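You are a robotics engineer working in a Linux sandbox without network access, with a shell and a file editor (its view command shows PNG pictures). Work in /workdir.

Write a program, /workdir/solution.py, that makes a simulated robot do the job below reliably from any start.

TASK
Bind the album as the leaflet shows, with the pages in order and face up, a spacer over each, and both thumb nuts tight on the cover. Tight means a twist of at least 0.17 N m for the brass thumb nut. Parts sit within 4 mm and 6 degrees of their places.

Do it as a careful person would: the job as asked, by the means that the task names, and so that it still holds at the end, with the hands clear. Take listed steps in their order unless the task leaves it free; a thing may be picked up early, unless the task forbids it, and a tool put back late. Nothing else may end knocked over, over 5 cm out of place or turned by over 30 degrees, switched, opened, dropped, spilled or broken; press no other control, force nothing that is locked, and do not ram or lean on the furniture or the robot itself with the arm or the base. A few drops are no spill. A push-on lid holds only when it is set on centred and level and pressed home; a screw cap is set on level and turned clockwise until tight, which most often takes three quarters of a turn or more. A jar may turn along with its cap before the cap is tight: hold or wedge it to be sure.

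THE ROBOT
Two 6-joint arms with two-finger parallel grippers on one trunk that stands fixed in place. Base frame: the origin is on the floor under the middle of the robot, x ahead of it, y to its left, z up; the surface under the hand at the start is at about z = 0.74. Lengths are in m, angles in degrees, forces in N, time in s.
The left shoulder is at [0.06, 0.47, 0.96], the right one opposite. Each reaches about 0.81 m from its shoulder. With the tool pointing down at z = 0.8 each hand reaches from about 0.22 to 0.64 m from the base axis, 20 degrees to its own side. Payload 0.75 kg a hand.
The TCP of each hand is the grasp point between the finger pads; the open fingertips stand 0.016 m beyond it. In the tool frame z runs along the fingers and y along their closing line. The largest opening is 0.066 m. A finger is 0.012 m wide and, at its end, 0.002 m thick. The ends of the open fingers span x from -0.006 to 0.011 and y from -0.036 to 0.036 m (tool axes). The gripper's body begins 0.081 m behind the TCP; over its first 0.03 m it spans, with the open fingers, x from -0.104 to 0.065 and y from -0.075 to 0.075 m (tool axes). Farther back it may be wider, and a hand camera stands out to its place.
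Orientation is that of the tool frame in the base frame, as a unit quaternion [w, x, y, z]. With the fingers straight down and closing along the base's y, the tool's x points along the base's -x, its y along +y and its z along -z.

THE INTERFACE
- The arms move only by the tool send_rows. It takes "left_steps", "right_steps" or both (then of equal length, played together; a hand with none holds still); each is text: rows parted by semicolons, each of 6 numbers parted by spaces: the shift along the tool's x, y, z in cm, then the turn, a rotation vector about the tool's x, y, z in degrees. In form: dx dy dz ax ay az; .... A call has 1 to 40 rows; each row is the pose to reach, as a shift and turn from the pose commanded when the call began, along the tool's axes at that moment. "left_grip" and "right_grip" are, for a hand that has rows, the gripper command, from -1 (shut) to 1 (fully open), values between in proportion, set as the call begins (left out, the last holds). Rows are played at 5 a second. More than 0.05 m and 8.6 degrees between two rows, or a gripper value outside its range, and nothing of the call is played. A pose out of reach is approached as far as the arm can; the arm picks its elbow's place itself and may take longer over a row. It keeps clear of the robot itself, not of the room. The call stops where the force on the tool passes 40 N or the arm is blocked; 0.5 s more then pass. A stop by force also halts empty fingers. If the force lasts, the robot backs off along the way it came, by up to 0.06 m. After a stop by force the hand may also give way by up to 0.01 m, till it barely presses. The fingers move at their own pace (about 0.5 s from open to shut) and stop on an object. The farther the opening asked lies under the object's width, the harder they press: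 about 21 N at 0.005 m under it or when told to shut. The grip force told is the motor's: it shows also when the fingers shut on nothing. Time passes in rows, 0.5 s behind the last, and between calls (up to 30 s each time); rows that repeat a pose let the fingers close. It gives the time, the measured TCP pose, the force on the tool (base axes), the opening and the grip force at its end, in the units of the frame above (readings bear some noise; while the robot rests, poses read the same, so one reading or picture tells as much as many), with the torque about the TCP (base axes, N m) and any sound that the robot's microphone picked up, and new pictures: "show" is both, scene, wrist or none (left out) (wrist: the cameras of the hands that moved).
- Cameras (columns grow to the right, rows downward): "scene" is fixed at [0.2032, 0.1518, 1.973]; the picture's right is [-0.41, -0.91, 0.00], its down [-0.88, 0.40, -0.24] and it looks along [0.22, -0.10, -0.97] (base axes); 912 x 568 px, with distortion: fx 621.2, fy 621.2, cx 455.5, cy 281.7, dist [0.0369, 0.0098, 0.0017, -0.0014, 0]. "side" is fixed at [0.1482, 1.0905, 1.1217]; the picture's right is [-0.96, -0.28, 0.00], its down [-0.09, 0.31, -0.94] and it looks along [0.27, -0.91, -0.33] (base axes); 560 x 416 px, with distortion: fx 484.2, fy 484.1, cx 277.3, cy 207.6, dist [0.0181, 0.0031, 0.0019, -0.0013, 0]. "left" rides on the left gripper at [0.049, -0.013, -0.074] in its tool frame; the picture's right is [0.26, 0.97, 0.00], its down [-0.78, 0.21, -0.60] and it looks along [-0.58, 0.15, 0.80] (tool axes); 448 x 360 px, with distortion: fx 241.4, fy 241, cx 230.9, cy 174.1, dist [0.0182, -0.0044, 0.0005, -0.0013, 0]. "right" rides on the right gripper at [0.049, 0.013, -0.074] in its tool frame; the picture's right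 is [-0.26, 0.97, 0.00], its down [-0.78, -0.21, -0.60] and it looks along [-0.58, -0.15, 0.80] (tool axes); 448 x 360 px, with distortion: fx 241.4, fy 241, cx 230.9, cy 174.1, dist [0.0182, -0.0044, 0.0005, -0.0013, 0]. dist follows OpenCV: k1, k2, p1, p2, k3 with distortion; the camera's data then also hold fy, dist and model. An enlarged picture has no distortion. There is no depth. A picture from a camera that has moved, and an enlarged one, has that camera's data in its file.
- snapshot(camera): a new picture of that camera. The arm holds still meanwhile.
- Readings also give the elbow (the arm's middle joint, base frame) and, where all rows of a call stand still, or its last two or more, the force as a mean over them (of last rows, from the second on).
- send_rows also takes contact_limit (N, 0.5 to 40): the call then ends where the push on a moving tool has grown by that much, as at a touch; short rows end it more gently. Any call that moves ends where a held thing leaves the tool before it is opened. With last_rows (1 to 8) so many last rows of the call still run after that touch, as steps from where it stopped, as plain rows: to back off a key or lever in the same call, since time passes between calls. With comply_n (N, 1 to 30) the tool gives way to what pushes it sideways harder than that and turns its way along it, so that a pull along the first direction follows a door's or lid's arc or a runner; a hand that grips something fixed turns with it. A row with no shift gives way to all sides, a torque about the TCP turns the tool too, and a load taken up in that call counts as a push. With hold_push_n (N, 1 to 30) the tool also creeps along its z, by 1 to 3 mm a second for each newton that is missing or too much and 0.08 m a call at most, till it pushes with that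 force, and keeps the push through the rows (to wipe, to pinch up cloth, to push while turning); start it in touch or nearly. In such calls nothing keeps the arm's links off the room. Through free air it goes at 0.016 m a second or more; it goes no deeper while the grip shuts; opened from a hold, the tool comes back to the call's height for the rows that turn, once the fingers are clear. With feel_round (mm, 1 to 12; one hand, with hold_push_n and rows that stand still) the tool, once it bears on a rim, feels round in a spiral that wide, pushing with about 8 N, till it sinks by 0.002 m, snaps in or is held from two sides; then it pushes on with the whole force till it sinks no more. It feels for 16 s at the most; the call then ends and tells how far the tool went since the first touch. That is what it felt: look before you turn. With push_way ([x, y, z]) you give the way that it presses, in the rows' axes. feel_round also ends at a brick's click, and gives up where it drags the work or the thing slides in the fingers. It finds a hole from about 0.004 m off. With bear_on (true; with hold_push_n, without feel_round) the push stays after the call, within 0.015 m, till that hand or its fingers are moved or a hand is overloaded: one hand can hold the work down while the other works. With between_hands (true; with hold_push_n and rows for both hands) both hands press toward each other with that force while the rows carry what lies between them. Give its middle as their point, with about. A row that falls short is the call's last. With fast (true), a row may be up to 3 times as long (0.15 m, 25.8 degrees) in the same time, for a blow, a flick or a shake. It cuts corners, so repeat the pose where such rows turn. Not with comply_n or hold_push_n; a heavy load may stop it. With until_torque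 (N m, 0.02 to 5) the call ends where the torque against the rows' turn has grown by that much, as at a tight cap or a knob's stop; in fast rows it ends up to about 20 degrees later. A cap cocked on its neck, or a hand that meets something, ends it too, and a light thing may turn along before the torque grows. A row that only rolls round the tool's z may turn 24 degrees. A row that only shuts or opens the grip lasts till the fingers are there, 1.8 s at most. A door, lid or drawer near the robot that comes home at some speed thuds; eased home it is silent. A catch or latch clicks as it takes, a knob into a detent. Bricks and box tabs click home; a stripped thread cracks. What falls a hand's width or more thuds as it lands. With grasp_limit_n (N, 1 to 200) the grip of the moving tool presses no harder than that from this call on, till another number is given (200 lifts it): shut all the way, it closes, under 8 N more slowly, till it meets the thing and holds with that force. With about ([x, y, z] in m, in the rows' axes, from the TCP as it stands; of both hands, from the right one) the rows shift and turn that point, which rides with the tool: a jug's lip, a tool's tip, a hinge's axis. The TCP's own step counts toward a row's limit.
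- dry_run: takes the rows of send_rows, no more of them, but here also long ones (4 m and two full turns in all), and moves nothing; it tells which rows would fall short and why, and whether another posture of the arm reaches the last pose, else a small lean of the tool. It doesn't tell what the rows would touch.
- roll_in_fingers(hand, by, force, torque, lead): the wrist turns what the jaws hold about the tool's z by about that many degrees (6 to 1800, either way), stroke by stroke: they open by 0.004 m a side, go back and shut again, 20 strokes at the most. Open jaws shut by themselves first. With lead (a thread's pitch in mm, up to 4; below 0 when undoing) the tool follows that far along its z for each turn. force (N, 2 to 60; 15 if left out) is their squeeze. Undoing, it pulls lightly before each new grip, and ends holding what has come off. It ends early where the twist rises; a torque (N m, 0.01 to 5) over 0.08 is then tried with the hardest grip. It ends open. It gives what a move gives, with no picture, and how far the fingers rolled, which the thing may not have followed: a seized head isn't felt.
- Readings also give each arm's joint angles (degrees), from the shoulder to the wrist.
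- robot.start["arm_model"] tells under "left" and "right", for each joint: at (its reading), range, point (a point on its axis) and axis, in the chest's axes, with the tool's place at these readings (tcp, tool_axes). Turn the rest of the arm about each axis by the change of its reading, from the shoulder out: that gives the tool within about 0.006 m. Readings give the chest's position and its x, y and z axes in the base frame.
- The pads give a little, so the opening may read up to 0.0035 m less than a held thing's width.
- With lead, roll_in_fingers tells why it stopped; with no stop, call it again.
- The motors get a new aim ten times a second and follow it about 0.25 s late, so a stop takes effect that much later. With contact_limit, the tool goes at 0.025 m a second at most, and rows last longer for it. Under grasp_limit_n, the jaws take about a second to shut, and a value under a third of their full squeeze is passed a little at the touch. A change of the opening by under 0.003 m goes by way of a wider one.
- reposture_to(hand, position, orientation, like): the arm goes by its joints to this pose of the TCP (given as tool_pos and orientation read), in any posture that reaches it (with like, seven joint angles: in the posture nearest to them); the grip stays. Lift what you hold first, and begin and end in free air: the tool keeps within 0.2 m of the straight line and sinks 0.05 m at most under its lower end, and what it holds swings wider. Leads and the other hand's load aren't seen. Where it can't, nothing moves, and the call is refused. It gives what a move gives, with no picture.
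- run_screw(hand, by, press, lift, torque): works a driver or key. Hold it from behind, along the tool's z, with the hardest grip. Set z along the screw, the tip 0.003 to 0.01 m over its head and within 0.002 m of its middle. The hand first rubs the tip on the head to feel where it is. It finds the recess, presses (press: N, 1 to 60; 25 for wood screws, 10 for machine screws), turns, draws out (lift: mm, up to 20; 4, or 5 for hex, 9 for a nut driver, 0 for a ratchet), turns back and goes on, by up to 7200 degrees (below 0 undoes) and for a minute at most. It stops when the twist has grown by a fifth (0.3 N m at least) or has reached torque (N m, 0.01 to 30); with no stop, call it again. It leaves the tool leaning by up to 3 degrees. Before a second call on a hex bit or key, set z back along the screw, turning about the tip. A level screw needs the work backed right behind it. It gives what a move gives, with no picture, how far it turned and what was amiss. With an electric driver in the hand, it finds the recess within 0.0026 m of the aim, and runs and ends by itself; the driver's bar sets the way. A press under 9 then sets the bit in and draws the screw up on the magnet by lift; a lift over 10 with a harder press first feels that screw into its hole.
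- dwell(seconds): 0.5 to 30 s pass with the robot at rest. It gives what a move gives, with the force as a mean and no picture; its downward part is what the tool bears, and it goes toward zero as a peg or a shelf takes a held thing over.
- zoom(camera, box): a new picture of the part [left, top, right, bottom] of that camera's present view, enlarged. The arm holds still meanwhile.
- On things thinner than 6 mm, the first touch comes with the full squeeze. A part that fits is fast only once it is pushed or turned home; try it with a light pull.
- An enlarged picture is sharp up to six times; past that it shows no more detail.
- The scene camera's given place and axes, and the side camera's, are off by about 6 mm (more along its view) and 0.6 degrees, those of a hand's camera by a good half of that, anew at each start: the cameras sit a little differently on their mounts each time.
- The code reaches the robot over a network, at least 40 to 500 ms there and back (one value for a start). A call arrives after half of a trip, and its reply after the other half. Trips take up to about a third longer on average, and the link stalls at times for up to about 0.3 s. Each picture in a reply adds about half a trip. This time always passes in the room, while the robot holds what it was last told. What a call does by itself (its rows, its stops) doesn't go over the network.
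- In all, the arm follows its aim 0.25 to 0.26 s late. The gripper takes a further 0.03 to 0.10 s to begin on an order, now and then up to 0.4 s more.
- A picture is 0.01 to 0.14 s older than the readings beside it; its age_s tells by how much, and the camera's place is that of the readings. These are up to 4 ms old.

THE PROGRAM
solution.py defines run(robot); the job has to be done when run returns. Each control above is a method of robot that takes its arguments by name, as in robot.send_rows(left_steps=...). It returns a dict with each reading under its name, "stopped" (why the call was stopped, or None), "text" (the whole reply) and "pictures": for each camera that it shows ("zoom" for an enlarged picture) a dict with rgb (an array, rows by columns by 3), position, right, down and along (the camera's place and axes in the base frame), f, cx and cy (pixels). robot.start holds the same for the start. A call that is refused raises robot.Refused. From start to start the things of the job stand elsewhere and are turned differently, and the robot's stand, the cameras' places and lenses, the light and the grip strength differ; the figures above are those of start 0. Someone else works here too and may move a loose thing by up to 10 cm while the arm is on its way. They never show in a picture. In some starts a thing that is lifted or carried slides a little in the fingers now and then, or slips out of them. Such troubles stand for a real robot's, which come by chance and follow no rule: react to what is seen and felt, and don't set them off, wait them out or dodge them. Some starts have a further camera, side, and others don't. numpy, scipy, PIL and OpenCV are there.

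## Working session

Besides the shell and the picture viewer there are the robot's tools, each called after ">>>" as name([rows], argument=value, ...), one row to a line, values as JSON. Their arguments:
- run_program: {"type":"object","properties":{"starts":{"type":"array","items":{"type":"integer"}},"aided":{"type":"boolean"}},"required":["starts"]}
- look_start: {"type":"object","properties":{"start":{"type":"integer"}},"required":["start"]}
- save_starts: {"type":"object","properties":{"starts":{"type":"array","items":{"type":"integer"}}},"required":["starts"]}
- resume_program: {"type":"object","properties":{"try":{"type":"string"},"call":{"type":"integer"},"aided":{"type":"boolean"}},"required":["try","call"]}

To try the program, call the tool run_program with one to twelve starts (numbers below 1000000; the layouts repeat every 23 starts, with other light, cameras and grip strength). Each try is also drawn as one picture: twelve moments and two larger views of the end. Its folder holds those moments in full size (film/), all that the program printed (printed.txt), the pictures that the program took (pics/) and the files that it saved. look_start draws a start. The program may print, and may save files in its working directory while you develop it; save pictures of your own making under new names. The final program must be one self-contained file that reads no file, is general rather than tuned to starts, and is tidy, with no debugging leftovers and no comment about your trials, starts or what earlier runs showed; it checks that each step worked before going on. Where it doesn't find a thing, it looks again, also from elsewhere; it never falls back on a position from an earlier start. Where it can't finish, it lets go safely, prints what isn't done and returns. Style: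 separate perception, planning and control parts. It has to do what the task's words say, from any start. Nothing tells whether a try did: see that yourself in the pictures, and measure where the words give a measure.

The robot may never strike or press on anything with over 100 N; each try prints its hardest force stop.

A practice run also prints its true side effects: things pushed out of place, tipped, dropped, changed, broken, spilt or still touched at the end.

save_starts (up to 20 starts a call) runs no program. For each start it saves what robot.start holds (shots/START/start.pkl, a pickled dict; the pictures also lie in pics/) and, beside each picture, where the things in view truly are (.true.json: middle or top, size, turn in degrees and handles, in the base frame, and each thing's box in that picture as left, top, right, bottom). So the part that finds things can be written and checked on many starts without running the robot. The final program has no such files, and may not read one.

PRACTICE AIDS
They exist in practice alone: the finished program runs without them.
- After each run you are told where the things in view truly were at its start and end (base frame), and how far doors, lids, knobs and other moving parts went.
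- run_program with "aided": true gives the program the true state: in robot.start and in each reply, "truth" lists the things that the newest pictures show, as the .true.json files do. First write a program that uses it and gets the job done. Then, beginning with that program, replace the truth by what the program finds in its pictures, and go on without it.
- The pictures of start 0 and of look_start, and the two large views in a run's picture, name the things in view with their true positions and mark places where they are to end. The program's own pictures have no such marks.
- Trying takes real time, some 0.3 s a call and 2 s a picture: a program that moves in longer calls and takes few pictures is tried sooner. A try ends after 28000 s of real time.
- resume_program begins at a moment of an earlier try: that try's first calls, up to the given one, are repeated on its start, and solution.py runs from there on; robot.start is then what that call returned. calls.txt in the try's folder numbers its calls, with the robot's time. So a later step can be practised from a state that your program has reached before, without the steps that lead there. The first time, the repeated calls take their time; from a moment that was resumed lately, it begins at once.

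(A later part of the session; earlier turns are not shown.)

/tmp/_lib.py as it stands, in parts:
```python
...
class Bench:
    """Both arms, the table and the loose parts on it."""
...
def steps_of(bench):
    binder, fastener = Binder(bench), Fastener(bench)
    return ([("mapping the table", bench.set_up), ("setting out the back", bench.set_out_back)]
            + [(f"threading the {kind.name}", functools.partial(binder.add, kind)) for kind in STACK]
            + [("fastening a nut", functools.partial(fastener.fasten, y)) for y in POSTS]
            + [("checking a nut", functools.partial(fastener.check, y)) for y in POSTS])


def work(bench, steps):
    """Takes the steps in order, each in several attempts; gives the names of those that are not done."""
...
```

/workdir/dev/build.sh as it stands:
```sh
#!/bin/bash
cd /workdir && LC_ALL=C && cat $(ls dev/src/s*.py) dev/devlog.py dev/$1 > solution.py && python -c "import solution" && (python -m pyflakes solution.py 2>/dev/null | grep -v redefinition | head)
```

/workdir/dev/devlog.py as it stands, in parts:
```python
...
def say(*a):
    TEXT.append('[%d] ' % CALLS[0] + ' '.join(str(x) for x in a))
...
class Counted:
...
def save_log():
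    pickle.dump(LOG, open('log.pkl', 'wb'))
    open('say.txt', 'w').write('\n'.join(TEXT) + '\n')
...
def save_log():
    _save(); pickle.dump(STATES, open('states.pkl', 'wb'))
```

```bash
cd /workdir; cat dev/src/s2_vision.py dev/src/s3_find.py dev/src/s3x_sight.py; cat dev/x6.py | head -40; cat dev/lib.py
```

```text
# =============================================================================
# Perception: cameras and the mat's grid
# =============================================================================

GRID = 0.0254


class View:
    """One picture, with its lens and the camera's pose."""

    def __init__(self, picture, pose=None):
        self.rgb = picture["rgb"].astype(np.float32)
        self.focal = np.array([picture["f"], picture.get("fy", picture["f"])])
        self.centre = np.array([picture["cx"], picture["cy"]])
        self.dist = np.array(picture.get("dist", np.zeros(5)), float)
        self.size = np.array(self.rgb.shape[1::-1])
        self.pose = pose
        if pose is None:
            left, _, right = np.linalg.svd(np.c_[picture["right"], picture["down"], picture["along"]])
            self.pose = shift(*picture["position"])
            self.pose[:3, :3] = left @ right
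        self.hidden = np.zeros(self.rgb.shape[:2], np.uint8)
        self.blocks = []
        self.levelled = False

    @property
    def eye(self):
        return place_of(self.pose)

    def project(self, points):
        local = (np.asarray(points) - self.eye) @ self.pose[:3, :3]
        x, y = (np.clip(local[..., i] / np.maximum(local[..., 2], 1e-3), -2, 2) for i in (0, 1))
        k1, k2, p1, p2, _ = self.dist
        r2 = x * x + y * y
        scale = 1 + k1 * r2 + k2 * r2 * r2
        return self.centre + self.focal * np.stack([x * scale + 2 * p1 * x * y + p2 * (r2 + 2 * x * x),
                                                    y * scale + 2 * p2 * x * y + p1 * (r2 + 2 * y * y)], -1)

    def rays(self, pixels):
        """Lines of sight in the camera's own axes."""
        normal = ((np.asarray(pixels, float) - self.centre) / self.focal).reshape(-1, 1, 2)
        straight = cv2.undistortPoints(normal, np.eye(3), self.dist).reshape(-1, 2)
        return np.c_[straight, np.ones(len(straight))]

    def sees(self, pixels, margin=2):
        inside = ((pixels >= margin) & (pixels <= self.size - 1 - margin)).all(-1)
        at = np.clip(np.round(pixels), 0, self.size - 1).astype(int)
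        return inside & (self.hidden[at[..., 1], at[..., 0]] == 0)

    def hide(self, points):
        """Marks the outline of some points as blocked from view."""
        cv2.fillConvexPoly(self.hidden, cv2.convexHull(self.project(points).astype(np.int32)), 1)

    def behind_blocks(self, points):
        """Which points lie behind one of the blocks, boxes given as (pose, corner, corner) in mm."""
        behind = np.zeros(len(points), bool)
        for pose, *corners in self.blocks:
            start = carry(inverse(pose), points)
            way = carry(inverse(pose), self.eye) - start
            crossings = (np.array(corners)[:, None] * MM - start) / np.where(abs(way) < 1e-9, 1e-9, way)
            behind |= np.maximum(crossings.min(0).max(1), 0) < crossings.max(0).min(1)
        return behind

    def from_above(self, centre, half, pitch, z):
        """A level plane seen from above (columns along x), and what of it is in sight."""
        xs, ys = (np.arange(-n, n + 1) * pitch for n in np.ceil(np.asarray(half) / pitch))
        x, y = np.meshgrid(centre[0] + xs, centre[1] + ys)
        pixels = self.project(np.stack([x, y, np.full_like(x, z)], -1)).astype(np.float32)
        blur = max(0.3, 0.4 * pitch * self.focal[0] / length(self.eye - [*centre[:2], z]))
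        image = cv2.remap(cv2.GaussianBlur(self.rgb, (0, 0), blur), pixels, None, cv2.INTER_LINEAR)
        return image, self.sees(pixels), np.array([x[0, 0], y[0, 0]])


def sample(image, pixels):
    return map_coordinates(image, [pixels[..., 1], pixels[..., 0]], order=1, mode="nearest")


def peak_offset(before, at, after):
    return np.clip(0.5 * (before - after) / np.minimum(before - 2 * at + after, -1e-9), -1, 1)


def thin_lines(view):
    """Pixels, normals and strengths of faint bright lines on a plain grey ground."""
    grey = view.rgb.mean(2)
    level = np.log(grey + 8)
    y, x = np.mgrid[-10:11, -10:11]
    angles = np.arange(16) * np.pi / 16
    responses = []
    for angle in angles:
        across = (x * np.cos(angle) + y * np.sin(angle)) / 1.1
        bell = np.exp(-across ** 2 / 2 - (y * np.cos(angle) - x * np.sin(angle)) ** 2 / 32)
        kernel = (1 - across ** 2) * bell
        kernel -= bell * kernel.sum() / bell.sum()
        responses.append(cv2.filter2D(level, -1, (2 * kernel / abs(kernel).sum()).astype(np.float32)))
    responses = np.array(responses)
    best = responses.max(0)
    smooth = cv2.GaussianBlur(level, (0, 0), 1.0)
    colour = cv2.GaussianBlur(view.rgb, (0, 0), 1.5)
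    window = np.ones((9, 9))
    plain = ((np.ptp(colour, axis=2) < 0.3 * (colour.max(2) + 8)) & (grey < 170) & (view.hidden == 0)
             & (cv2.dilate(smooth, window) - cv2.erode(smooth, window) < 0.42))
    plain[:5] = plain[-5:] = plain[:, :5] = plain[:, -5:] = False
    noise = 1.48 * np.median(abs(responses[::4][:, plain])) if plain.any() else 1.0
    rows, columns = np.nonzero(plain & (best > max(3.2 * noise, 0.012)))
    index, strength = responses[:, rows, columns].argmax(0), best[rows, columns]
    angle = (index + peak_offset(responses[index - 1, rows, columns], strength,
                                 responses[(index + 1) % 16, rows, columns])) * np.pi / 16
    pixels, normals = np.c_[columns, rows], np.c_[np.cos(angle), np.sin(angle)]
    before, after = sample(best, pixels - normals), sample(best, pixels + normals)
    step = abs(sample(smooth, pixels - 3 * normals) - sample(smooth, pixels + 3 * normals))
    keep = (strength > before) & (strength > after) & (step < 1.2 * strength)
    pixels = pixels + normals * peak_offset(before, strength, after)[:, None]
    return pixels[keep], normals[keep], np.minimum(strength[keep], 0.08)


def pose_from_grid(view):
    """The camera's true turn and height from the mat's grid, or None if too little shows."""
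    pixels, normals, weight = thin_lines(view)
    if len(pixels) < 200:
        return None
    rays = view.rays(pixels)
    axes = view.pose[:3, :3]
    steep = unit(rays) @ axes[2] < -0.3
    rays, normals, weight = rays[steep], normals[steep], weight[steep]
    planes = unit(np.cross(rays, np.c_[-normals[:, 1], normals[:, 0], 0 * weight]))
    for spread in np.repeat([0.15, 0.1, 0.06, 0.04, 0.04], 3):
        turned = planes @ axes.T
        across = (abs(turned[:, 0]) <= abs(turned[:, 1])).astype(int)
        along = np.eye(3)[1 - across]
        miss = (turned * along).sum(1)
        step = solve(np.cross(turned, along), -miss, weight / (1 + (miss / spread) ** 2) ** 2, 1e-3)
        axes = turn(*np.degrees(step))[:3, :3] @ axes
    good = abs(miss) < 0.12
    rays, across, weight = rays[good], across[good], weight[good]
    sight, normal = rays @ axes.T, np.eye(3)[across]
    slope = -(sight * normal).sum(1) / sight[:, 2]
    spots = sight[:, :2] / sight[:, 2:] * (view.eye[2] - TABLE)
    away = length(spots - np.median(spots[sight[:, 2] <= np.median(sight[:, 2])], axis=0))
    near = weight / (1 + (away / 0.15) ** 4)
    heights = view.eye[2] - TABLE + np.arange(-0.02, 0.02, 0.0005)
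    comb = (near * np.exp(2j * np.pi * np.outer(heights, slope) / GRID)) @ normal[:, :2]
    best = abs(comb).sum(1).argmax()
    eye = np.r_[-np.angle(comb[best]) / (2 * np.pi) * GRID, heights[best]]
    for spread, extent in np.repeat([(3, 0.15), (2, 0.2), (1.5, 0.3), (1, 0.5), (0.6, 1), (0.5, 1)], 2, axis=0):
        sight = rays @ axes.T
        ahead = (sight * normal).sum(1)
        line = np.round((eye[across] - ahead * eye[2] / sight[:, 2]) / GRID) * GRID
        plane = normal * eye[2] + np.outer(line - eye[across], UP)
        scale = view.focal[0] / length((plane @ axes)[:, :2])
        miss = (plane * sight).sum(1) * scale
        slopes = np.c_[np.cross(sight, plane), -sight[:, 2:] * normal[:, :2], ahead] * scale[:, None]
        step = solve(slopes, -miss, weight / (1 + (away / extent) ** 4) / (1 + (miss / spread) ** 2) ** 2, 1.0)
        axes, eye = turn(*np.degrees(step[:3]))[:3, :3] @ axes, eye + step[3:]
    close = abs(miss) < 0.6
    view.grid_info = (int(close.sum()), round(close.mean(), 2), np.bincount(across[close], minlength=2))  # DEV
    if close.mean() < 0.5 or np.bincount(across[close], minlength=2).min() < 60:
        return None
    pose = shift(*view.eye[:2], TABLE + eye[2])
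    pose[:3, :3] = axes
    return pose


def solve(slopes, values, weights, damping):
    """Weighted least squares."""
    normal = slopes.T @ (slopes * weights[:, None]) + damping * np.eye(slopes.shape[1])
    return np.linalg.solve(normal, slopes.T @ (weights * values))


# =============================================================================
# Perception: fitting outlines to edges
# =============================================================================

def trace(view, outline, pose):
    """The outline's points in sight: places, pixels and normals in the picture."""
    points, tangents, facing = outline.seen_from(carry(inverse(pose), view.eye))
    points, tangents = carry(pose, points), tangents @ pose[:3, :3].T
    pixels = view.project(points)
    along = unit(view.project(points + 0.1 * MM * tangents) - pixels)
    keep = facing & view.sees(pixels) & ~view.behind_blocks(points)
    return points[keep], pixels[keep], np.c_[along[:, 1], -along[:, 0]][keep]


def edge_profiles(image, pixels, normals, steps):
    """How fast the colour changes along each normal, and how distinct that is, from 0 to 1."""
    tangents = np.c_[-normals[:, 1], normals[:, 0]]
    reach = np.r_[steps[0] - (steps[1] - steps[0]), steps, steps[-1] + (steps[1] - steps[0])]
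    lines = pixels[:, None] + normals[:, None] * reach[:, None]
    colour = sum(cv2.remap(image, (lines + side * tangents[:, None]).astype(np.float32), None,
                           cv2.INTER_CUBIC, borderMode=cv2.BORDER_REPLICATE) for side in (-1.5, 0, 1.5)) / 3
    change = length(colour[:, 2:] - colour[:, :-2]) / (2 * (steps[1] - steps[0]))
    return change, change / (change + 0.04 * (colour[:, 1:-1].mean(2) + 40))


def seek_outline(view, outline, pose, reach):
    """Shifts an outline, by up to three reaches along x, y and z, to where it meets most edges."""
    points, pixels, normals = trace(view, outline, pose)
    if len(points) < 12:
        return pose
    slopes = np.stack([((view.project(points + way * MM) - pixels) * normals).sum(1) / MM for way in np.eye(3)])
    pitch = 1.5 / abs(slopes).max(1)
    shifts = np.stack(np.meshgrid(*(step * np.arange(-(far // step), far // step + 1)
                                    for far, step in zip(reach, pitch))), -1).reshape(-1, 3)
    limit = int(np.dot(reach, abs(slopes)).max()) + 2
    _, sharp = edge_profiles(cv2.GaussianBlur(view.rgb, (0, 0), 1.2), pixels, normals, np.arange(-limit, limit + 1.0))
    score = sum(profile[np.round(shifts @ slope).astype(int) + limit] for profile, slope in zip(sharp, slopes.T))
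    return shift(*shifts[(score / len(points) - 0.03 * (length(shifts) / max(reach)) ** 2).argmax()]) @ pose


def fit_outline(view, outline, pose, doubt, reaches=(6, 4, 2.5, 1.5, 1.5)):
    """Lays an outline on the picture's edges.

    doubt is how far the pose given may be off (three shifts, three turns).
    Gives the pose and the share of the outline that lies on an edge.
    """
    image = cv2.GaussianBlur(view.rgb, (0, 0), 0.8)
    start, doubt, share = pose, np.asarray(doubt, float), 0.0
    for reach in reaches:
        points, pixels, normals = trace(view, outline, pose)
        if len(points) < 12:
            return start, 0.0
        steps = np.arange(-2 * reach, 2 * reach + 0.1, 0.5)
        change, sharp = edge_profiles(image, pixels, normals, steps)
        peaks = np.zeros_like(sharp)
        peaks[:, 1:-1] = sharp[:, 1:-1] * (change[:, 1:-1] >= np.maximum(change[:, :-2], change[:, 2:]))
        at = np.clip((peaks ** 2 * np.exp(-(steps / reach) ** 2 / 2)).argmax(1), 1, len(steps) - 2)
        each = np.arange(len(at))
        found = steps[at] + 0.5 * peak_offset(change[each, at - 1], change[each, at], change[each, at + 1])
        strength = peaks[each, at]
        local = carry(inverse(pose), points)
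        slopes = np.stack([((view.project(carry(displaced(pose, 1e-3 * way), local)) - pixels)
                            * normals).sum(1) * 1e3 for way in np.diag(doubt)], 1)
        rows, pull = np.r_[slopes, np.eye(6)], offset(pose, start) / doubt
        miss = found
        for spread in (2 * reach, reach, reach / 2, reach / 3):
            weight = 2 * strength ** 2 / (1 + (miss / spread) ** 2) ** 2
            step = solve(rows, np.r_[found, pull], np.r_[weight, np.ones(6)], 0.0)
            miss = found - slopes @ step
        pose = displaced(pose, step * doubt)
        share = np.mean((abs(miss) < 1.0) & (strength > 0.3))
    return pose, share


# =============================================================================
# Perception: finding parts
# =============================================================================

class Thing:
    """A part and where it lies."""

    def __init__(self, kind, pose, score=1.0):
        self.kind, self.pose, self.score = kind, pose, score
        self.top = kind.thickness
        self.held = False

    @property
    def middle(self):
        return carry(self.pose, self.kind.middle)

    @property
    def footprint(self):
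        return carry(self.pose, np.c_[self.kind.body, 0 * self.kind.body[:, 0]])[:, :2]


def features(rgb):
    """Brightness and two colour differences, on a log scale."""
    r, g, b = np.moveaxis(np.log(np.asarray(rgb, np.float32) + 20), -1, 0)
    return np.stack([(r + g + b) / 3, 1.6 * (r - g), 1.1 * (b - g)])


def template(kind, paint, yaw, pitch):
    """A part from above with a rim of mat, and the mask of both."""
    half = int((kind.radius + 8 * MM) / pitch) + 1
    fine = 3
    size = (2 * half + 1) * fine
    image, mask = np.full((size, size, 3), MAT, np.uint8), np.zeros((size, size), np.uint8)
    axes = turn(z=yaw)[:2, :2]

    def corners(polygon):
        return [np.round(((polygon - kind.middle[:2]) @ axes.T / pitch * fine + size // 2) * 8).astype(np.int32)]

    for polygon, colour in paint:
        cv2.fillPoly(image, corners(polygon * MM), colour, cv2.LINE_AA, 3)
    cv2.fillPoly(mask, corners(kind.body), 255, shift=3)
    cv2.polylines(mask, corners(kind.body), True, 255, int(14 * MM / pitch * fine), shift=3)
    image, mask = (cv2.resize(a, None, fx=1 / fine, fy=1 / fine, interpolation=cv2.INTER_AREA) for a in (image, mask))
    return features(cv2.GaussianBlur(image, (0, 0), 0.5)), mask.astype(np.float32) / 255


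def search(view, kind, centre, half, yaws=None, count=1, z=TABLE):
    """The best matches of a kind whose middle lies in a box round a centre, best first."""
    pitch = min(4 * MM, kind.radius / 8, np.ptp(kind.body, axis=0).min() / 8)
    if yaws is None:
        yaws = np.arange(0, max(kind.period, 1), 7.5)
    border = int((kind.radius + 8 * MM) / pitch) + 1
    image, seen, corner = view.from_above(centre, np.asarray(half) + border * pitch, pitch, z + kind.thickness)
    shape = [cv2.getOptimalDFTSize(n) for n in seen.shape]
    rows, columns = (n - 2 * border for n in seen.shape)
    picture = features(image)
    picture = (picture - features(MAT)[:, None, None]) * seen
    spectra = rfft2(np.r_[picture, [(picture ** 2).sum(0), seen]].astype(np.float32), shape)
    best, best_yaw = np.full((rows, columns), -1.0), np.zeros((rows, columns))
    for yaw, paint in itertools.product(yaws, kind.paints):
        model, mask = template(kind, paint, yaw, pitch)
        model = model - features(MAT)[:, None, None]
        own = rfft2(np.r_[model * mask, [(model ** 2).sum(0) * mask, mask]], shape).conj()
        sums = irfft2(np.r_[spectra * own[4], own[:4] * spectra[4], [(spectra[:3] * own[:3]).sum(0)]],
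                      shape)[:, :rows, :columns]
        area = np.maximum(sums[4], 1.0)
        spread = np.maximum(sums[3] - (sums[:3] ** 2).sum(0) / area, 0) + 0.01 * area
        own_spread = np.maximum(sums[8] - (sums[5:8] ** 2).sum(0) / area, 0) + 0.01 * area
        match = (sums[9] - (sums[:3] * sums[5:8]).sum(0) / area) / np.sqrt(spread * own_spread)
        match -= 0.12 * length(np.moveaxis(sums[:3] - sums[5:8], 0, -1) * [0.5, 1, 1]) / area
        match *= np.minimum(1, area / mask.sum() / 0.6)
        best_yaw[match > best] = yaw
        best = np.maximum(best, match)
    found = []
    for _ in range(count):
        row, column = np.unravel_index(best.argmax(), best.shape)
        middle = corner + pitch * (np.array([column, row]) + border)
        found.append(Thing(kind, flat(*middle, best_yaw[row, column], z) @ shift(*-kind.middle), best[row, column]))
        body = (found[-1].footprint - corner) / pitch - border
        cv2.fillPoly(best, [np.round(body).astype(np.int32)], -1.0)
    return found


def overlap(first, second):
    """The share of the smaller of two footprints that the other covers."""
    hulls = [cv2.convexHull(thing.footprint.astype(np.float32) / MM) for thing in (first, second)]
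    return cv2.intersectConvexConvex(*hulls)[0] / min(map(cv2.contourArea, hulls))


class Table:
    """The mat's extent and the leaflet's stand, from a picture of the whole table."""

    PITCH, DEPTH, WIDTH = 4 * MM, 0.66, 1.26

    def __init__(self, view):
        image, seen, corner = view.from_above((0.55, 0.0), (0.45, 0.85), self.PITCH, TABLE)
        look = features(image)
        xs, ys = (corner[i] + self.PITCH * np.arange(seen.shape[1 - i]) for i in (0, 1))
        inner = np.outer(abs(ys) < 0.45, abs(xs - 0.52) < 0.18) & seen
        dim = inner & (look[0] < np.percentile(look[0][inner], 60))
        look -= np.median(look[:, dim], axis=1)[:, None, None]
        grey = seen & (np.hypot(look[1], look[2]) < 0.25)
        mat = grey & (look[0] < 0.6)

        def rim(band, axis):
            return (mat & band).sum(axis) < 0.1 * (seen & band).sum(axis) - 0.5

        self.near = xs[rim((abs(ys) < 0.45)[:, None], 0) & (xs < 0.45)].max(initial=0.19)
        sides = rim((xs > self.near + 0.02) & (xs < self.near + self.DEPTH - 0.02), 1)
        right, left = ys[sides & (ys < -0.35)].max(initial=-1), ys[sides & (ys > 0.35)].min(initial=1)
        middle = np.mean([y for y, found in ((right + self.WIDTH / 2, right > -1), (left - self.WIDTH / 2, left < 1))
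                          if found] or [0])
        self.right, self.left = max(right, middle - self.WIDTH / 2), min(left, middle + self.WIDTH / 2)
        far_half = np.outer((ys > self.right + 0.02) & (ys < self.left - 0.02),
                            (xs > self.near + 0.25) & (xs < self.near + self.DEPTH - 0.03))
        white = (far_half & grey & (look[0] > 0.7)).astype(np.uint8)
        blob = max(cv2.findContours(white, cv2.RETR_EXTERNAL, cv2.CHAIN_APPROX_SIMPLE)[0], key=cv2.contourArea)
        filled = cv2.drawContours(0 * white, [blob], 0, 1, cv2.FILLED)
        sheet = cv2.findNonZero(cv2.morphologyEx(filled, cv2.MORPH_OPEN, np.ones((3, 3))))
        self.leaflet = cv2.convexHull(sheet)[:, 0] * self.PITCH + corner

    def holds(self, points, margin=0.0):
        x, y = points[..., 0], points[..., 1]
        return ((x > self.near + margin) & (x < self.near + self.DEPTH - margin)
                & (y > self.right + margin) & (y < self.left - margin))


def survey(view, table, wanted, known, ghosts=(), region=None):
    """Looks for parts all over the table or in a region, except where known things or proven ghosts lie."""
    centre, half = region or ((table.near + 0.29, (table.left + table.right) / 2), (0.31, table.WIDTH / 2))
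    candidates = [thing for kind in dict.fromkeys(wanted)
                  for thing in search(view, kind, centre, half, count=KIT.count(kind) * 3 + 1)]
    wanted, found = list(wanted), []
    for thing in sorted(candidates, key=lambda thing: -thing.score - 2 * thing.kind.radius):
        if (thing.kind in wanted and thing.score > 0.5 and distance_to(table.leaflet, thing.middle) > 0
                and table.holds(thing.middle, -0.012 if thing.kind is NUT else 0.005)
                and all(overlap(thing, other) < 0.5 for other in found + known)
                and sum(ghost.kind is thing.kind and overlap(thing, ghost) > 0.6 for ghost in ghosts) < 2):
            thing.pose = fit_outline(view, thing.kind.outline, thing.pose, LYING, (2, 1.5, 1))[0]
            wanted.remove(thing.kind)
            found.append(thing)
    return found


LYING = (4 * MM, 4 * MM, 0.3 * MM, 0.2, 0.2, 4.0)
UNSURE = (4 * MM, 4 * MM, 3 * MM, 2.0, 2.0, 4.0)


def camera_mount(view, opening):
    """Where a hand's camera truly sits, from a view, in the hand's frame, of its fingers."""
    outline = finger_outline(opening)
    _, pixels, normals = trace(view, outline, np.eye(4))
    dark = cv2.GaussianBlur(np.minimum(view.rgb.max(2), 110), (0, 0), 2)
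    points = outline.rows[:, :3]
    steps = np.arange(-12, 12.1, 0.75) * MM
    shifts = np.array(list(itertools.product(steps, steps, steps[::4])))
    pixels = view.project(points + shifts[:, None])
    contrast = abs(sample(dark, pixels + 3 * normals) - sample(dark, pixels - 3 * normals)).sum(1)
    fingers, share = fit_outline(view, outline, shift(*shifts[contrast.argmax()]), [3 * MM] * 3 + [0.15] * 3)
    return inverse(fingers) @ view.pose, share


# =============================================================================
# Perception: close views of single parts
# =============================================================================

def spot(view, thing, spread):
    """Finds a lying thing near its pose, else farther off and turned any way; gives its pose and a quality."""
    kind, z = thing.kind, thing.pose[2, 3]

    def refined(guess, half):
        yaws = yaw_of(guess.pose) + (np.arange(-9, 10, 3) if kind.period else np.zeros(1))
        match = search(view, kind, guess.middle, (half, half), yaws, z=z)[0]
        pose, share = fit_outline(view, kind.outline, match.pose, LYING if view.levelled else UNSURE, (4, 2.5, 1.5, 1.5))
        return pose, match.score + share

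    best = refined(thing, spread)
    if best[1] < 1.45:
        best = max(best, refined(search(view, kind, thing.middle, (0.08, 0.08), z=z)[0], 0.008), key=lambda fit: fit[1])
    return best


def sight_album(view, guess, count, reach):
    """Finds the album by all its edges, then the posts finely; gives its pose and the share of edges met."""
    others = view.blocks

    def stack_at(pose):
        view.blocks = others + [block(kind, pose @ shift(z=level_of(index)), -0.3)
                                for index, kind in enumerate(STACK[:count])]
        return pose

    whole, core = album_outline(count, True), album_outline(count, False)
    lean = 0.15 if view.levelled else 1.0
    pose = seek_outline(view, whole, stack_at(flat(*guess[:2, 3], yaw_of(guess))), (reach, reach, 0))
    pose, share = fit_outline(view, whole, stack_at(pose), (2 * MM, 2 * MM, lean * 3 * MM, lean, lean, 2), (4, 2.5, 1.5))
    pose, _ = fit_outline(view, core, stack_at(pose), [0.3 * MM] * 3 + [0.05, 0.05, 0.2], (2, 1.5, 1.5))
    view.blocks = others
    return pose, share


def sight_part(view, kind, guess, reach, held):
    """Finds a part at the posts; if it is held, the fingers hide some of it."""
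    x = kind.grips[0][0][0] / MM
    view.blocks = [(guess, (x - 25, -20, kind.thickness / MM + 0.5), (x + 25, 20, 90))] if held else []
    pose = seek_outline(view, kind.outline, guess, (reach, reach, reach / 2))
    lean = 0.3 if kind is SPACER else 1.5
    return fit_outline(view, kind.outline, pose, (3 * MM, 3 * MM, 3 * MM, lean, lean, 1.5), (5, 3, 2, 1.5, 1.5))


def sight_cover(view, guess, reach, yaws):
    """Finds the cover on the stack, starting from several turns."""
    lean = 0.4 if view.levelled else 1.0
    poses = [seek_outline(view, COVER.outline, guess @ turn(z=yaw), (reach, reach, 3 * MM)) for yaw in yaws]
    return max((fit_outline(view, COVER.outline, pose, (3 * MM, 3 * MM, 2 * MM, lean, lean, 2), (4, 2.5, 1.5, 1.5))
                for pose in poses), key=lambda fit: fit[1])


def sight_post(view, foot):
    """Finds the end of a post that stands out of the cover."""
    end = Outline().rod(0, 0, 2.38, np.arange(66.5, 72.5, 0.5)).loop(ring(0, 0, 2.2, 12), 72.8, side=-1)
    return fit_outline(view, end, foot, (MM, MM, 0.01 * MM, 0.01, 0.01, 0.01), (4, 2.5, 1.5, 1.5))


def sight_nut(view, guess, reach, rise):
    """Finds a nut whose lean is known and whose height is known to about a rise."""
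    pose = seek_outline(view, NUT.outline, guess, (reach, reach, rise))
    return fit_outline(view, NUT.outline, pose, (3 * MM, 3 * MM, rise / 2, 0.05, 0.05, 0.01), (4, 2.5, 1.5, 1.5))


def run(robot):
    robot = Counted(robot); t0 = time.time()
    try:
        B = Bench(robot); B.set_up(); P = B.planner
        far = lambda t: -min(length(t.middle[:2] - l.shoulder[:2]) for l in LINKAGES.values()) - 0.05 * abs(np.sin(np.radians(yaw_of(t.pose) + 90 - 20)))
        for t in sorted([t for t in P.things if t.kind is SPACER], key=far)[:3]:
            for _ in range(3):
                try:
                    m = P.first_move(t)
                    if m is None: say('no move', t.middle); break
                    say("move", m.thing.kind.name, m.side, "tilt", m.grasp.tilt, round(m.grasp.width / MM), np.round(m.thing.middle[:2], 3), "->", np.round(m.pose[:2, 3], 3), round(yaw_of(m.pose)))
                    if B.pick(m) is None: continue
                    B.place(m.pose); break
                except Trouble as e:
                    say('TROUBLE', e); B.stand_down()
        B.map_things()
    except Exception:
        say(traceback.format_exc())
    say('real', time.time() - t0)
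    save_log()
import glob,re,os
_src=''.join(open(f).read() for f in sorted(glob.glob('/workdir/dev/src/s*.py')))
open('/tmp/_lib.py','w').write(_src)
exec(compile(_src,'/tmp/_lib.py','exec'))
import pickle,time
from plot import grid,panel
def load(run,s): return pickle.load(open(f'/workdir/runs/{run:03d}_start{s}/log.pkl','rb'))
def bgr(a): return np.clip(a[...,::-1],0,255).astype(np.uint8).copy()
def overlay(view,outline,pose,scale=2,im=None,col=(0,0,255)):
    if im is None: im=cv2.resize(bgr(view.rgb),None,fx=scale,fy=scale,interpolation=cv2.INTER_CUBIC)
    for u in trace(view,outline,pose)[1]:
        cv2.circle(im,tuple(int(round(((v+.5)*scale-.5)*16)) for v in u),14,col,-1,cv2.LINE_AA,4)
    return im
def V(d):
    v=View(d,d['pose']);v.hidden=np.unpackbits(d['hidden'])[:v.hidden.size].reshape(v.hidden.shape);return v
KIND={k.name:k for k in KIT}
def say(*a):pass
def note(*a,**k):pass
def mmdeg(o): return np.round(np.asarray(o) * [1e3, 1e3, 1e3, 1, 1, 1][:len(o)], 1)
np.set_printoptions(suppress=True, linewidth=200)
```

```bash
cd /workdir; cat > dev/x8.py <<'EOF'


def run(robot):
    robot = Counted(robot); t0 = time.time()
    try:
        bench = Bench(robot)
        undone = work(bench, steps_of(bench))
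        print("Not done: " + ", ".join(undone) if undone else "The album is bound.")
    except Exception:
        say(traceback.format_exc()); print(traceback.format_exc()[-600:])
    say('real', time.time() - t0)
    save_log()
EOF
dev/build.sh x8.py
```

```text
(no output)
```

>>> run_program(starts=[0,1,2,3])

```text
start 0: the program ran to its end; ended at 1200 s after 478 calls; force stops 0; side effects: none; picture: runs/035_start0/film.png
truly, at the start (base frame, m): album back middle [0.606, 0.064, 0.777], turned -14.0 degrees; orange album page middle [0.383, 0.334, 0.745], turned -85.0 degrees; album spacer middle [0.483, -0.057, 0.744], turned -172.0 degrees; green album page middle [0.362, -0.054, 0.745], turned 100.0 degrees; album spacer middle [0.647, -0.265, 0.744], turned 130.0 degrees; purple album page middle [0.585, 0.5, 0.745], turned 74.0 degrees; album spacer middle [0.614, -0.433, 0.744], turned 30.0 degrees; yellow album page middle [0.368, 0.534, 0.745], turned -68.0 degrees; album spacer middle [0.512, -0.235, 0.744], turned 72.0 degrees; pink album page middle [0.609, 0.259, 0.745], turned -48.0 degrees; album spacer middle [0.475, -0.414, 0.744], turned -43.0 degrees; album cover middle [0.35, -0.297, 0.747], turned -90.0 degrees; brass thumb nut middle [0.446, 0.068, 0.746], turned -165.0 degrees; brass thumb nut middle [0.535, -0.153, 0.746], turned -19.0 degrees
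truly, at the end (base frame, m): album back middle [0.27, -0.241, 0.777], turned 171.0 degrees; orange album page middle [0.263, -0.24, 0.75], turned 171.0 degrees; album spacer middle [0.331, -0.251, 0.784], turned -10.0 degrees; green album page middle [0.264, -0.239, 0.761], turned 171.0 degrees; album spacer middle [0.331, -0.251, 0.795], turned 171.0 degrees; purple album page middle [0.264, -0.24, 0.772], turned 171.0 degrees; album spacer middle [0.332, -0.251, 0.773], turned 171.0 degrees; yellow album page middle [0.264, -0.24, 0.783], turned 171.0 degrees; album spacer middle [0.331, -0.251, 0.762], turned 171.0 degrees; pink album page middle [0.264, -0.239, 0.794], turned 170.0 degrees; album spacer middle [0.331, -0.251, 0.751], turned -8.0 degrees; album cover middle [0.27, -0.241, 0.807], turned 171.0 degrees; brass thumb nut middle [0.446, 0.068, 0.746], turned -165.0 degrees; brass thumb nut middle [0.336, -0.219, 0.81], turned -15.0 degrees
While fastening a nut: the nut does not get tight
While fastening a nut: the album is not where it was
While fastening a nut: the album is not where it was
While fastening a nut: the album is not where it was
While fastening a nut: the album is not where it was
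While fastening a nut: the album is not where it was
Not done: fastening a nut, fastening a nut, checking a nut, checking a nut

start 1: the program ran to its end; ended at 1781 s after 685 calls; force stops 1, the hardest at 72 N; side effects: none; picture: runs/035_start1/film.png
truly, at the start (base frame, m): album back middle [0.481, 0.025, 0.777], turned -110.0 degrees; orange album page middle [0.316, 0.152, 0.745], turned 99.0 degrees; album spacer middle [0.47, -0.1, 0.744], turned -95.0 degrees; green album page middle [0.331, -0.167, 0.745], turned -90.0 degrees; album spacer middle [0.551, -0.184, 0.744], turned -67.0 degrees; purple album page middle [0.54, 0.465, 0.745], turned 2.0 degrees; album spacer middle [0.477, -0.253, 0.744], turned -89.0 degrees; yellow album page middle [0.291, 0.391, 0.745], turned -89.0 degrees; album spacer middle [0.51, -0.367, 0.744], turned -124.0 degrees; pink album page middle [0.463, 0.233, 0.745], turned -98.0 degrees; album spacer middle [0.545, -0.493, 0.744], turned -83.0 degrees; album cover middle [0.3, -0.381, 0.747], turned -87.0 degrees; brass thumb nut middle [0.228, -0.158, 0.746], turned 28.0 degrees; brass thumb nut middle [0.345, -0.023, 0.746], turned -93.0 degrees; album leaflet middle [0.742, 0.138, 0.873], turned -75.0 degrees
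truly, at the end (base frame, m): album back middle [0.371, -0.193, 0.777], turned 92.0 degrees; orange album page middle [0.37, -0.187, 0.75], turned 93.0 degrees; album spacer middle [0.373, -0.255, 0.751], turned -88.0 degrees; green album page middle [0.371, -0.186, 0.761], turned 92.0 degrees; album spacer middle [0.373, -0.256, 0.795], turned -88.0 degrees; purple album page middle [0.371, -0.187, 0.772], turned 92.0 degrees; album spacer middle [0.373, -0.255, 0.762], turned 92.0 degrees; yellow album page middle [0.372, -0.187, 0.783], turned 91.0 degrees; album spacer middle [0.374, -0.256, 0.773], turned 92.0 degrees; pink album page middle [0.371, -0.187, 0.794], turned 92.0 degrees; album spacer middle [0.373, -0.255, 0.784], turned -88.0 degrees; album cover middle [0.371, -0.194, 0.807], turned 92.0 degrees; brass thumb nut middle [0.227, -0.165, 0.746], turned 20.0 degrees; brass thumb nut middle [0.405, -0.254, 0.811], turned 68.0 degrees
While setting out the back: the right arm was stopped in row 9 (right hand): the held thing left the tool; the commanded pose is now the measured one
While threading the orange page: the orange page does not lie on the stack
While threading the purple page: the purple page is not where it was
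While threading the cover: the cover is not in the hand as it should be
While fastening a nut: the fingers missed the nut
While fastening a nut: the fingers missed the nut
While fastening a nut: the fingers missed the nut
While fastening a nut: the right arm fell short
While fastening a nut: the fingers missed the nut
While fastening a nut: the fingers missed the nut
While fastening a nut: the album is not where it was
While fastening a nut: the album is not where it was
While fastening a nut: the album is not where it was
Not done: fastening a nut, checking a nut, checking a nut

start 2: the program ran to its end; ended at 1261 s after 544 calls; force stops 0; side effects: none; picture: runs/035_start2/film.png
truly, at the start (base frame, m): album back middle [0.384, 0.013, 0.777], turned -101.0 degrees; orange album page middle [0.286, 0.199, 0.745], turned -89.0 degrees; album spacer middle [0.525, -0.14, 0.744], turned 94.0 degrees; green album page middle [0.318, -0.204, 0.745], turned -76.0 degrees; album spacer middle [0.495, -0.203, 0.744], turned -97.0 degrees; purple album page middle [0.57, 0.49, 0.745], turned 119.0 degrees; album spacer middle [0.485, -0.266, 0.744], turned -80.0 degrees; yellow album page middle [0.316, 0.431, 0.745], turned -91.0 degrees; album spacer middle [0.551, -0.077, 0.744], turned -107.0 degrees; pink album page middle [0.487, 0.223, 0.745], turned -73.0 degrees; album spacer middle [0.48, -0.394, 0.744], turned -163.0 degrees; album cover middle [0.326, -0.425, 0.747], turned 58.0 degrees; brass thumb nut middle [0.509, 0.096, 0.746], turned -37.0 degrees; brass thumb nut middle [0.281, 0.043, 0.746], turned 38.0 degrees
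truly, at the end (base frame, m): album back middle [0.269, -0.205, 0.777], turned -134.0 degrees; orange album page middle [0.264, -0.211, 0.75], turned -134.0 degrees; album spacer middle [0.312, -0.161, 0.784], turned -134.0 degrees; green album page middle [0.264, -0.209, 0.761], turned -134.0 degrees; album spacer middle [0.311, -0.161, 0.773], turned 46.0 degrees; purple album page middle [0.264, -0.21, 0.772], turned -134.0 degrees; album spacer middle [0.311, -0.161, 0.762], turned 46.0 degrees; yellow album page middle [0.264, -0.21, 0.783], turned -134.0 degrees; album spacer middle [0.312, -0.161, 0.795], turned 46.0 degrees; pink album page middle [0.264, -0.209, 0.794], turned -135.0 degrees; album spacer middle [0.312, -0.161, 0.751], turned 46.0 degrees; album cover middle [0.269, -0.205, 0.807], turned -134.0 degrees; brass thumb nut middle [0.509, 0.096, 0.746], turned -37.0 degrees; brass thumb nut middle [0.289, -0.139, 0.81], turned 126.0 degrees
While fastening a nut: the nut turns on without getting tight
While fastening a nut: the nut does not get tight
While fastening a nut: the album is not where it was
While fastening a nut: the album is not where it was
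While fastening a nut: the album is not where it was
While fastening a nut: the album is not where it was
Not done: fastening a nut, fastening a nut, checking a nut, checking a nut

start 3: the program ran to its end; ended at 1416 s after 581 calls; force stops 0; side effects: none; picture: runs/035_start3/film.png
truly, at the start (base frame, m): album back middle [0.543, 0.022, 0.777], turned 162.0 degrees; orange album page middle [0.314, 0.224, 0.745], turned -72.0 degrees; album spacer middle [0.538, -0.128, 0.744], turned -87.0 degrees; green album page middle [0.318, -0.197, 0.745], turned -86.0 degrees; album spacer middle [0.522, -0.187, 0.744], turned -82.0 degrees; purple album page middle [0.615, 0.448, 0.745], turned -45.0 degrees; album spacer middle [0.289, 0.006, 0.744], turned 92.0 degrees; yellow album page middle [0.339, 0.435, 0.745], turned -4.0 degrees; album spacer middle [0.532, -0.34, 0.744], turned -84.0 degrees; pink album page middle [0.525, 0.208, 0.745], turned -157.0 degrees; album spacer middle [0.477, -0.421, 0.744], turned -140.0 degrees; album cover middle [0.33, -0.463, 0.747], turned 92.0 degrees; brass thumb nut middle [0.234, 0.057, 0.746], turned -7.0 degrees; brass thumb nut middle [0.353, 0.058, 0.746], turned 71.0 degrees
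truly, at the end (base frame, m): album back middle [0.296, -0.215, 0.777], turned 165.0 degrees; orange album page middle [0.289, -0.214, 0.75], turned 165.0 degrees; album spacer middle [0.355, -0.232, 0.795], turned -15.0 degrees; green album page middle [0.29, -0.214, 0.761], turned 165.0 degrees; album spacer middle [0.356, -0.232, 0.773], turned -15.0 degrees; purple album page middle [0.289, -0.214, 0.772], turned 165.0 degrees; album spacer middle [0.356, -0.232, 0.784], turned 165.0 degrees; yellow album page middle [0.289, -0.214, 0.783], turned 165.0 degrees; album spacer middle [0.356, -0.232, 0.751], turned -16.0 degrees; pink album page middle [0.289, -0.214, 0.794], turned 165.0 degrees; album spacer middle [0.355, -0.232, 0.762], turned -15.0 degrees; album cover middle [0.296, -0.215, 0.807], turned 165.0 degrees; brass thumb nut middle [0.364, -0.201, 0.811], turned 133.0 degrees; brass thumb nut middle [0.272, -0.003, 0.746], turned 52.0 degrees
While fastening a nut: the fingers missed the nut
While fastening a nut: the nut is not on its post
While fastening a nut: the album is not where it was
While fastening a nut: the album is not where it was
While fastening a nut: the album is not where it was
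While fastening a nut: the album is not where it was
Not done: fastening a nut, fastening a nut, checking a nut, checking a nut
```

```bash
cd /workdir; for s in 0; do awk '/CHECKPOINT fastening/{f=1} f' runs/035_start$s/say.txt | grep -v "settle" | cut -c1-170 | head -90; done
```

```text
[341] CHECKPOINT fastening a nut
[341] move nut right tilt 0  [ 0.539 -0.152] -> None
[344] look right nut grid True quality 1.78 moved [-4.2  1.1 -0.1 -0.  -0.  -0. ] err [-0.1  2.   0.9  2.1]
[345] look right nut grid True quality 1.77 moved [ 0.2  0.2 -0.1 -0.  -0.   0.1] err [0.1 2.  1.  2. ]
[347] grasp off [-0.3 -0.   1.4 -0.1 -0.1 -0.1]
[348] closed 0.0224 21.0 off [ 0.6  0.8  0.2  0.3 -0.1 -0.1]
[349] cover share 0.81 [-0.1  4.4 -0.7  0.1 -0.1 -0.7]
[351] held nut share 0.99 [ 1.   0.8 -0.4 -0.   0.   0. ]
[351] cover share 0.67 [-0.7 -0.1  0.8 -0.5  0.1 -0.3]
[351] post share 0.97 [0.87 0.65 0.  ]
[351] nut rel [ -1.63   0.16 109.3   -0.1   -0.09   0.3 ]
[353] held nut share 1.00 [ 0.   0.  -0.1  0.  -0.   0. ]
[353] cover share 0.65 [-0.8  0.6  1.  -0.2 -1.4  1.9]
[353] nut rel [-0.69  1.35 78.81  0.05  0.24 -2.13]
[355] plunged [-0.2  1.  68.5  0.1 -0.1  0.1]
[356] held nut share 0.99 [ 0.   0.1 -0.1  0.   0.   0. ]
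[356] cover share 0.57 [-1.   0.6 -2.2 -0.   0.2  0.5]
[356] nut rel [-0.84  0.73 70.6   0.09  0.1  -0.48]
[359] regrip share 0.95 [-0.8 -0.3  0.3]
[359]   miss [ 0.6 -0.6 -1.   0.1 -0.1  0. ]
[361] gripped 0.0228
[362] stroke  False 299 0.0228 [-0.08, 0.14, 0.12] z 67.5
[364] regrip share 0.95 [-0.5 -0.2  0.3]
[364]   miss [ 0.5 -1.  -0.3 -0.   0.1 -0. ]
[365] regrip share 0.96 [ 0.1 -0.   0.4]
[365]   miss [-0.1  0.4 -0.   0.1 -0.1  0. ]
[367] gripped 0.0228
[368] stroke  False 299 0.0226 [0.02, -0.04, 0.13] z 66.9
[370] regrip share 0.94 [-1.   1.   0.4]
[370]   miss [ 1.3 -1.   0.7  0.  -0.2 -0. ]
[371] regrip share 0.94 [ 0.1 -0.4  0.4]
[371]   miss [ 0.4  1.   0.5 -0.   0.1 -0. ]
[373] gripped 0.0214
[374] stroke  False 299 0.0214 [0.04, 0.07, 0.06] z 66.2
[376] regrip share 0.94 [-1.   1.5  0.4]
[376]   miss [ 1.9 -1.5  1.2 -0.1 -0.1 -0. ]
[377] regrip share 0.97 [ 0.  -0.2  0.4]
[377]   miss [-0.4 -0.3 -0.8 -0.  -0.  -0. ]
[379] gripped 0.023
[380] stroke  False 298 0.023 [0.03, -0.02, 0.12] z 65.6
[382] regrip share 0.94 [-1.6  0.5  0.3]
[382]   miss [ 1.9 -2.  -0.4 -0.1 -0.1 -0. ]
[383] regrip share 0.98 [-0.1  0.1  0.4]
[383]   miss [ 0.1 -0.9 -0.4 -0.1  0.1  0. ]
[385] gripped 0.0224
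[386] stroke  False 298 0.0214 [0.04, 0.08, 0.11] z 64.9
[388] regrip share 0.93 [-0.9  0.2  0.4]
[388]   miss [ 1.7 -1.8  0.3 -0.   0.1 -0. ]
[389] regrip share 0.95 [-0.3  0.1  0.4]
[389]   miss [ 0.6  0.1  0.2  0.  -0.3 -0. ]
[391] gripped 0.023
[392] stroke  False 298 0.0228 [0.06, 0.02, 0.11] z 64.2
[394] regrip share 0.95 [-0.4 -0.4  0.4]
[394]   miss [ 0.5 -0.4  0.3 -0.1 -0.1 -0. ]
[396] gripped 0.0228
[397] stroke  False 299 0.0214 [0.04, 0.1, 0.21] z 63.9
[399] regrip share 0.95 [ 0.5 -1.6  0.3]
[399]   miss [ 1.3  1.   0.6  0.  -0.3 -0. ]
[400] regrip share 0.94 [ 0.2 -0.3  0.3]
[400]   miss [-0.8 -0.   0.1 -0.1  0.2  0. ]
[402] gripped 0.023
[403] stopped right stopped in row 12 (right hand): the torque grew by the amount asked; the commanded pose is now the measured one
[403] stroke  True 239 0.0228 [-0.04, 0.06, -0.09] z 63.9
[405] regrip share 0.93 [1.  0.1 0.3]
[405]   miss [ 1.8 -2.   0.8 -0.2 -0.2 -0. ]
[406] regrip share 0.95 [-0.1  0.   0.3]
[406]   miss [-0.4  0.1 -0.3 -0.   0.2 -0. ]
[408] gripped 0.0218
[409] stopped right stopped in row 14 (right hand): the torque grew by the amount asked; the commanded pose is now the measured one
[409] stroke snug True 37 0.0216 [-0.02, 0.09, -0.18] z 63.9
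[411] regrip share 0.97 [ 0.9 -2.2  0.2]
[411]   miss [ 5.5  2.6 -1.9  0.5 -0.9  0. ]
[412] regrip share 0.96 [0.2 0.1 0.2]
[412]   miss [-1.5 -0.1 -1.3 -0.1  0.   0. ]
[413] regrip share 0.93 [-0.  -0.2  0.2]
[413]   miss [ 0.   0.7 -0.5  0.2 -0.   0. ]
[415] gripped 0.0221
[416] stopped right stopped in row 10 (right hand): the torque grew by the amount asked; the commanded pose is now the measured one
[416] stroke snug True 27 0.0213 [0.06, 0.04, -0.15] z 63.9
[418] regrip share 0.94 [ 0.7 -2.1  0.2]
[418]   miss [ 5.3  4.1 -1.9  0.9 -1.3  0. ]
[419] regrip share 0.94 [ 0.1 -0.1  0.2]
[419]   miss [-0.2  0.3 -0.2 -0.1  0.   0. ]
[421] gripped 0.0224
[422] stopped right stopped in row 11 (right hand): the torque grew by the amount asked; the commanded pose is now the measured one
[422] stroke snug True 28 0.0214 [-0.07, 0.05, -0.18] z 63.9
[424] regrip share 0.94 [ 0.4 -0.1  0.2]
[424]   miss [ 6.   1.2 -1.9  0.5 -1.1  0. ]
[425] regrip share 0.93 [-0.1 -0.2  0.2]
[425]   miss [ 0.9  0.3  1.2  0.1 -0.   0. ]
```

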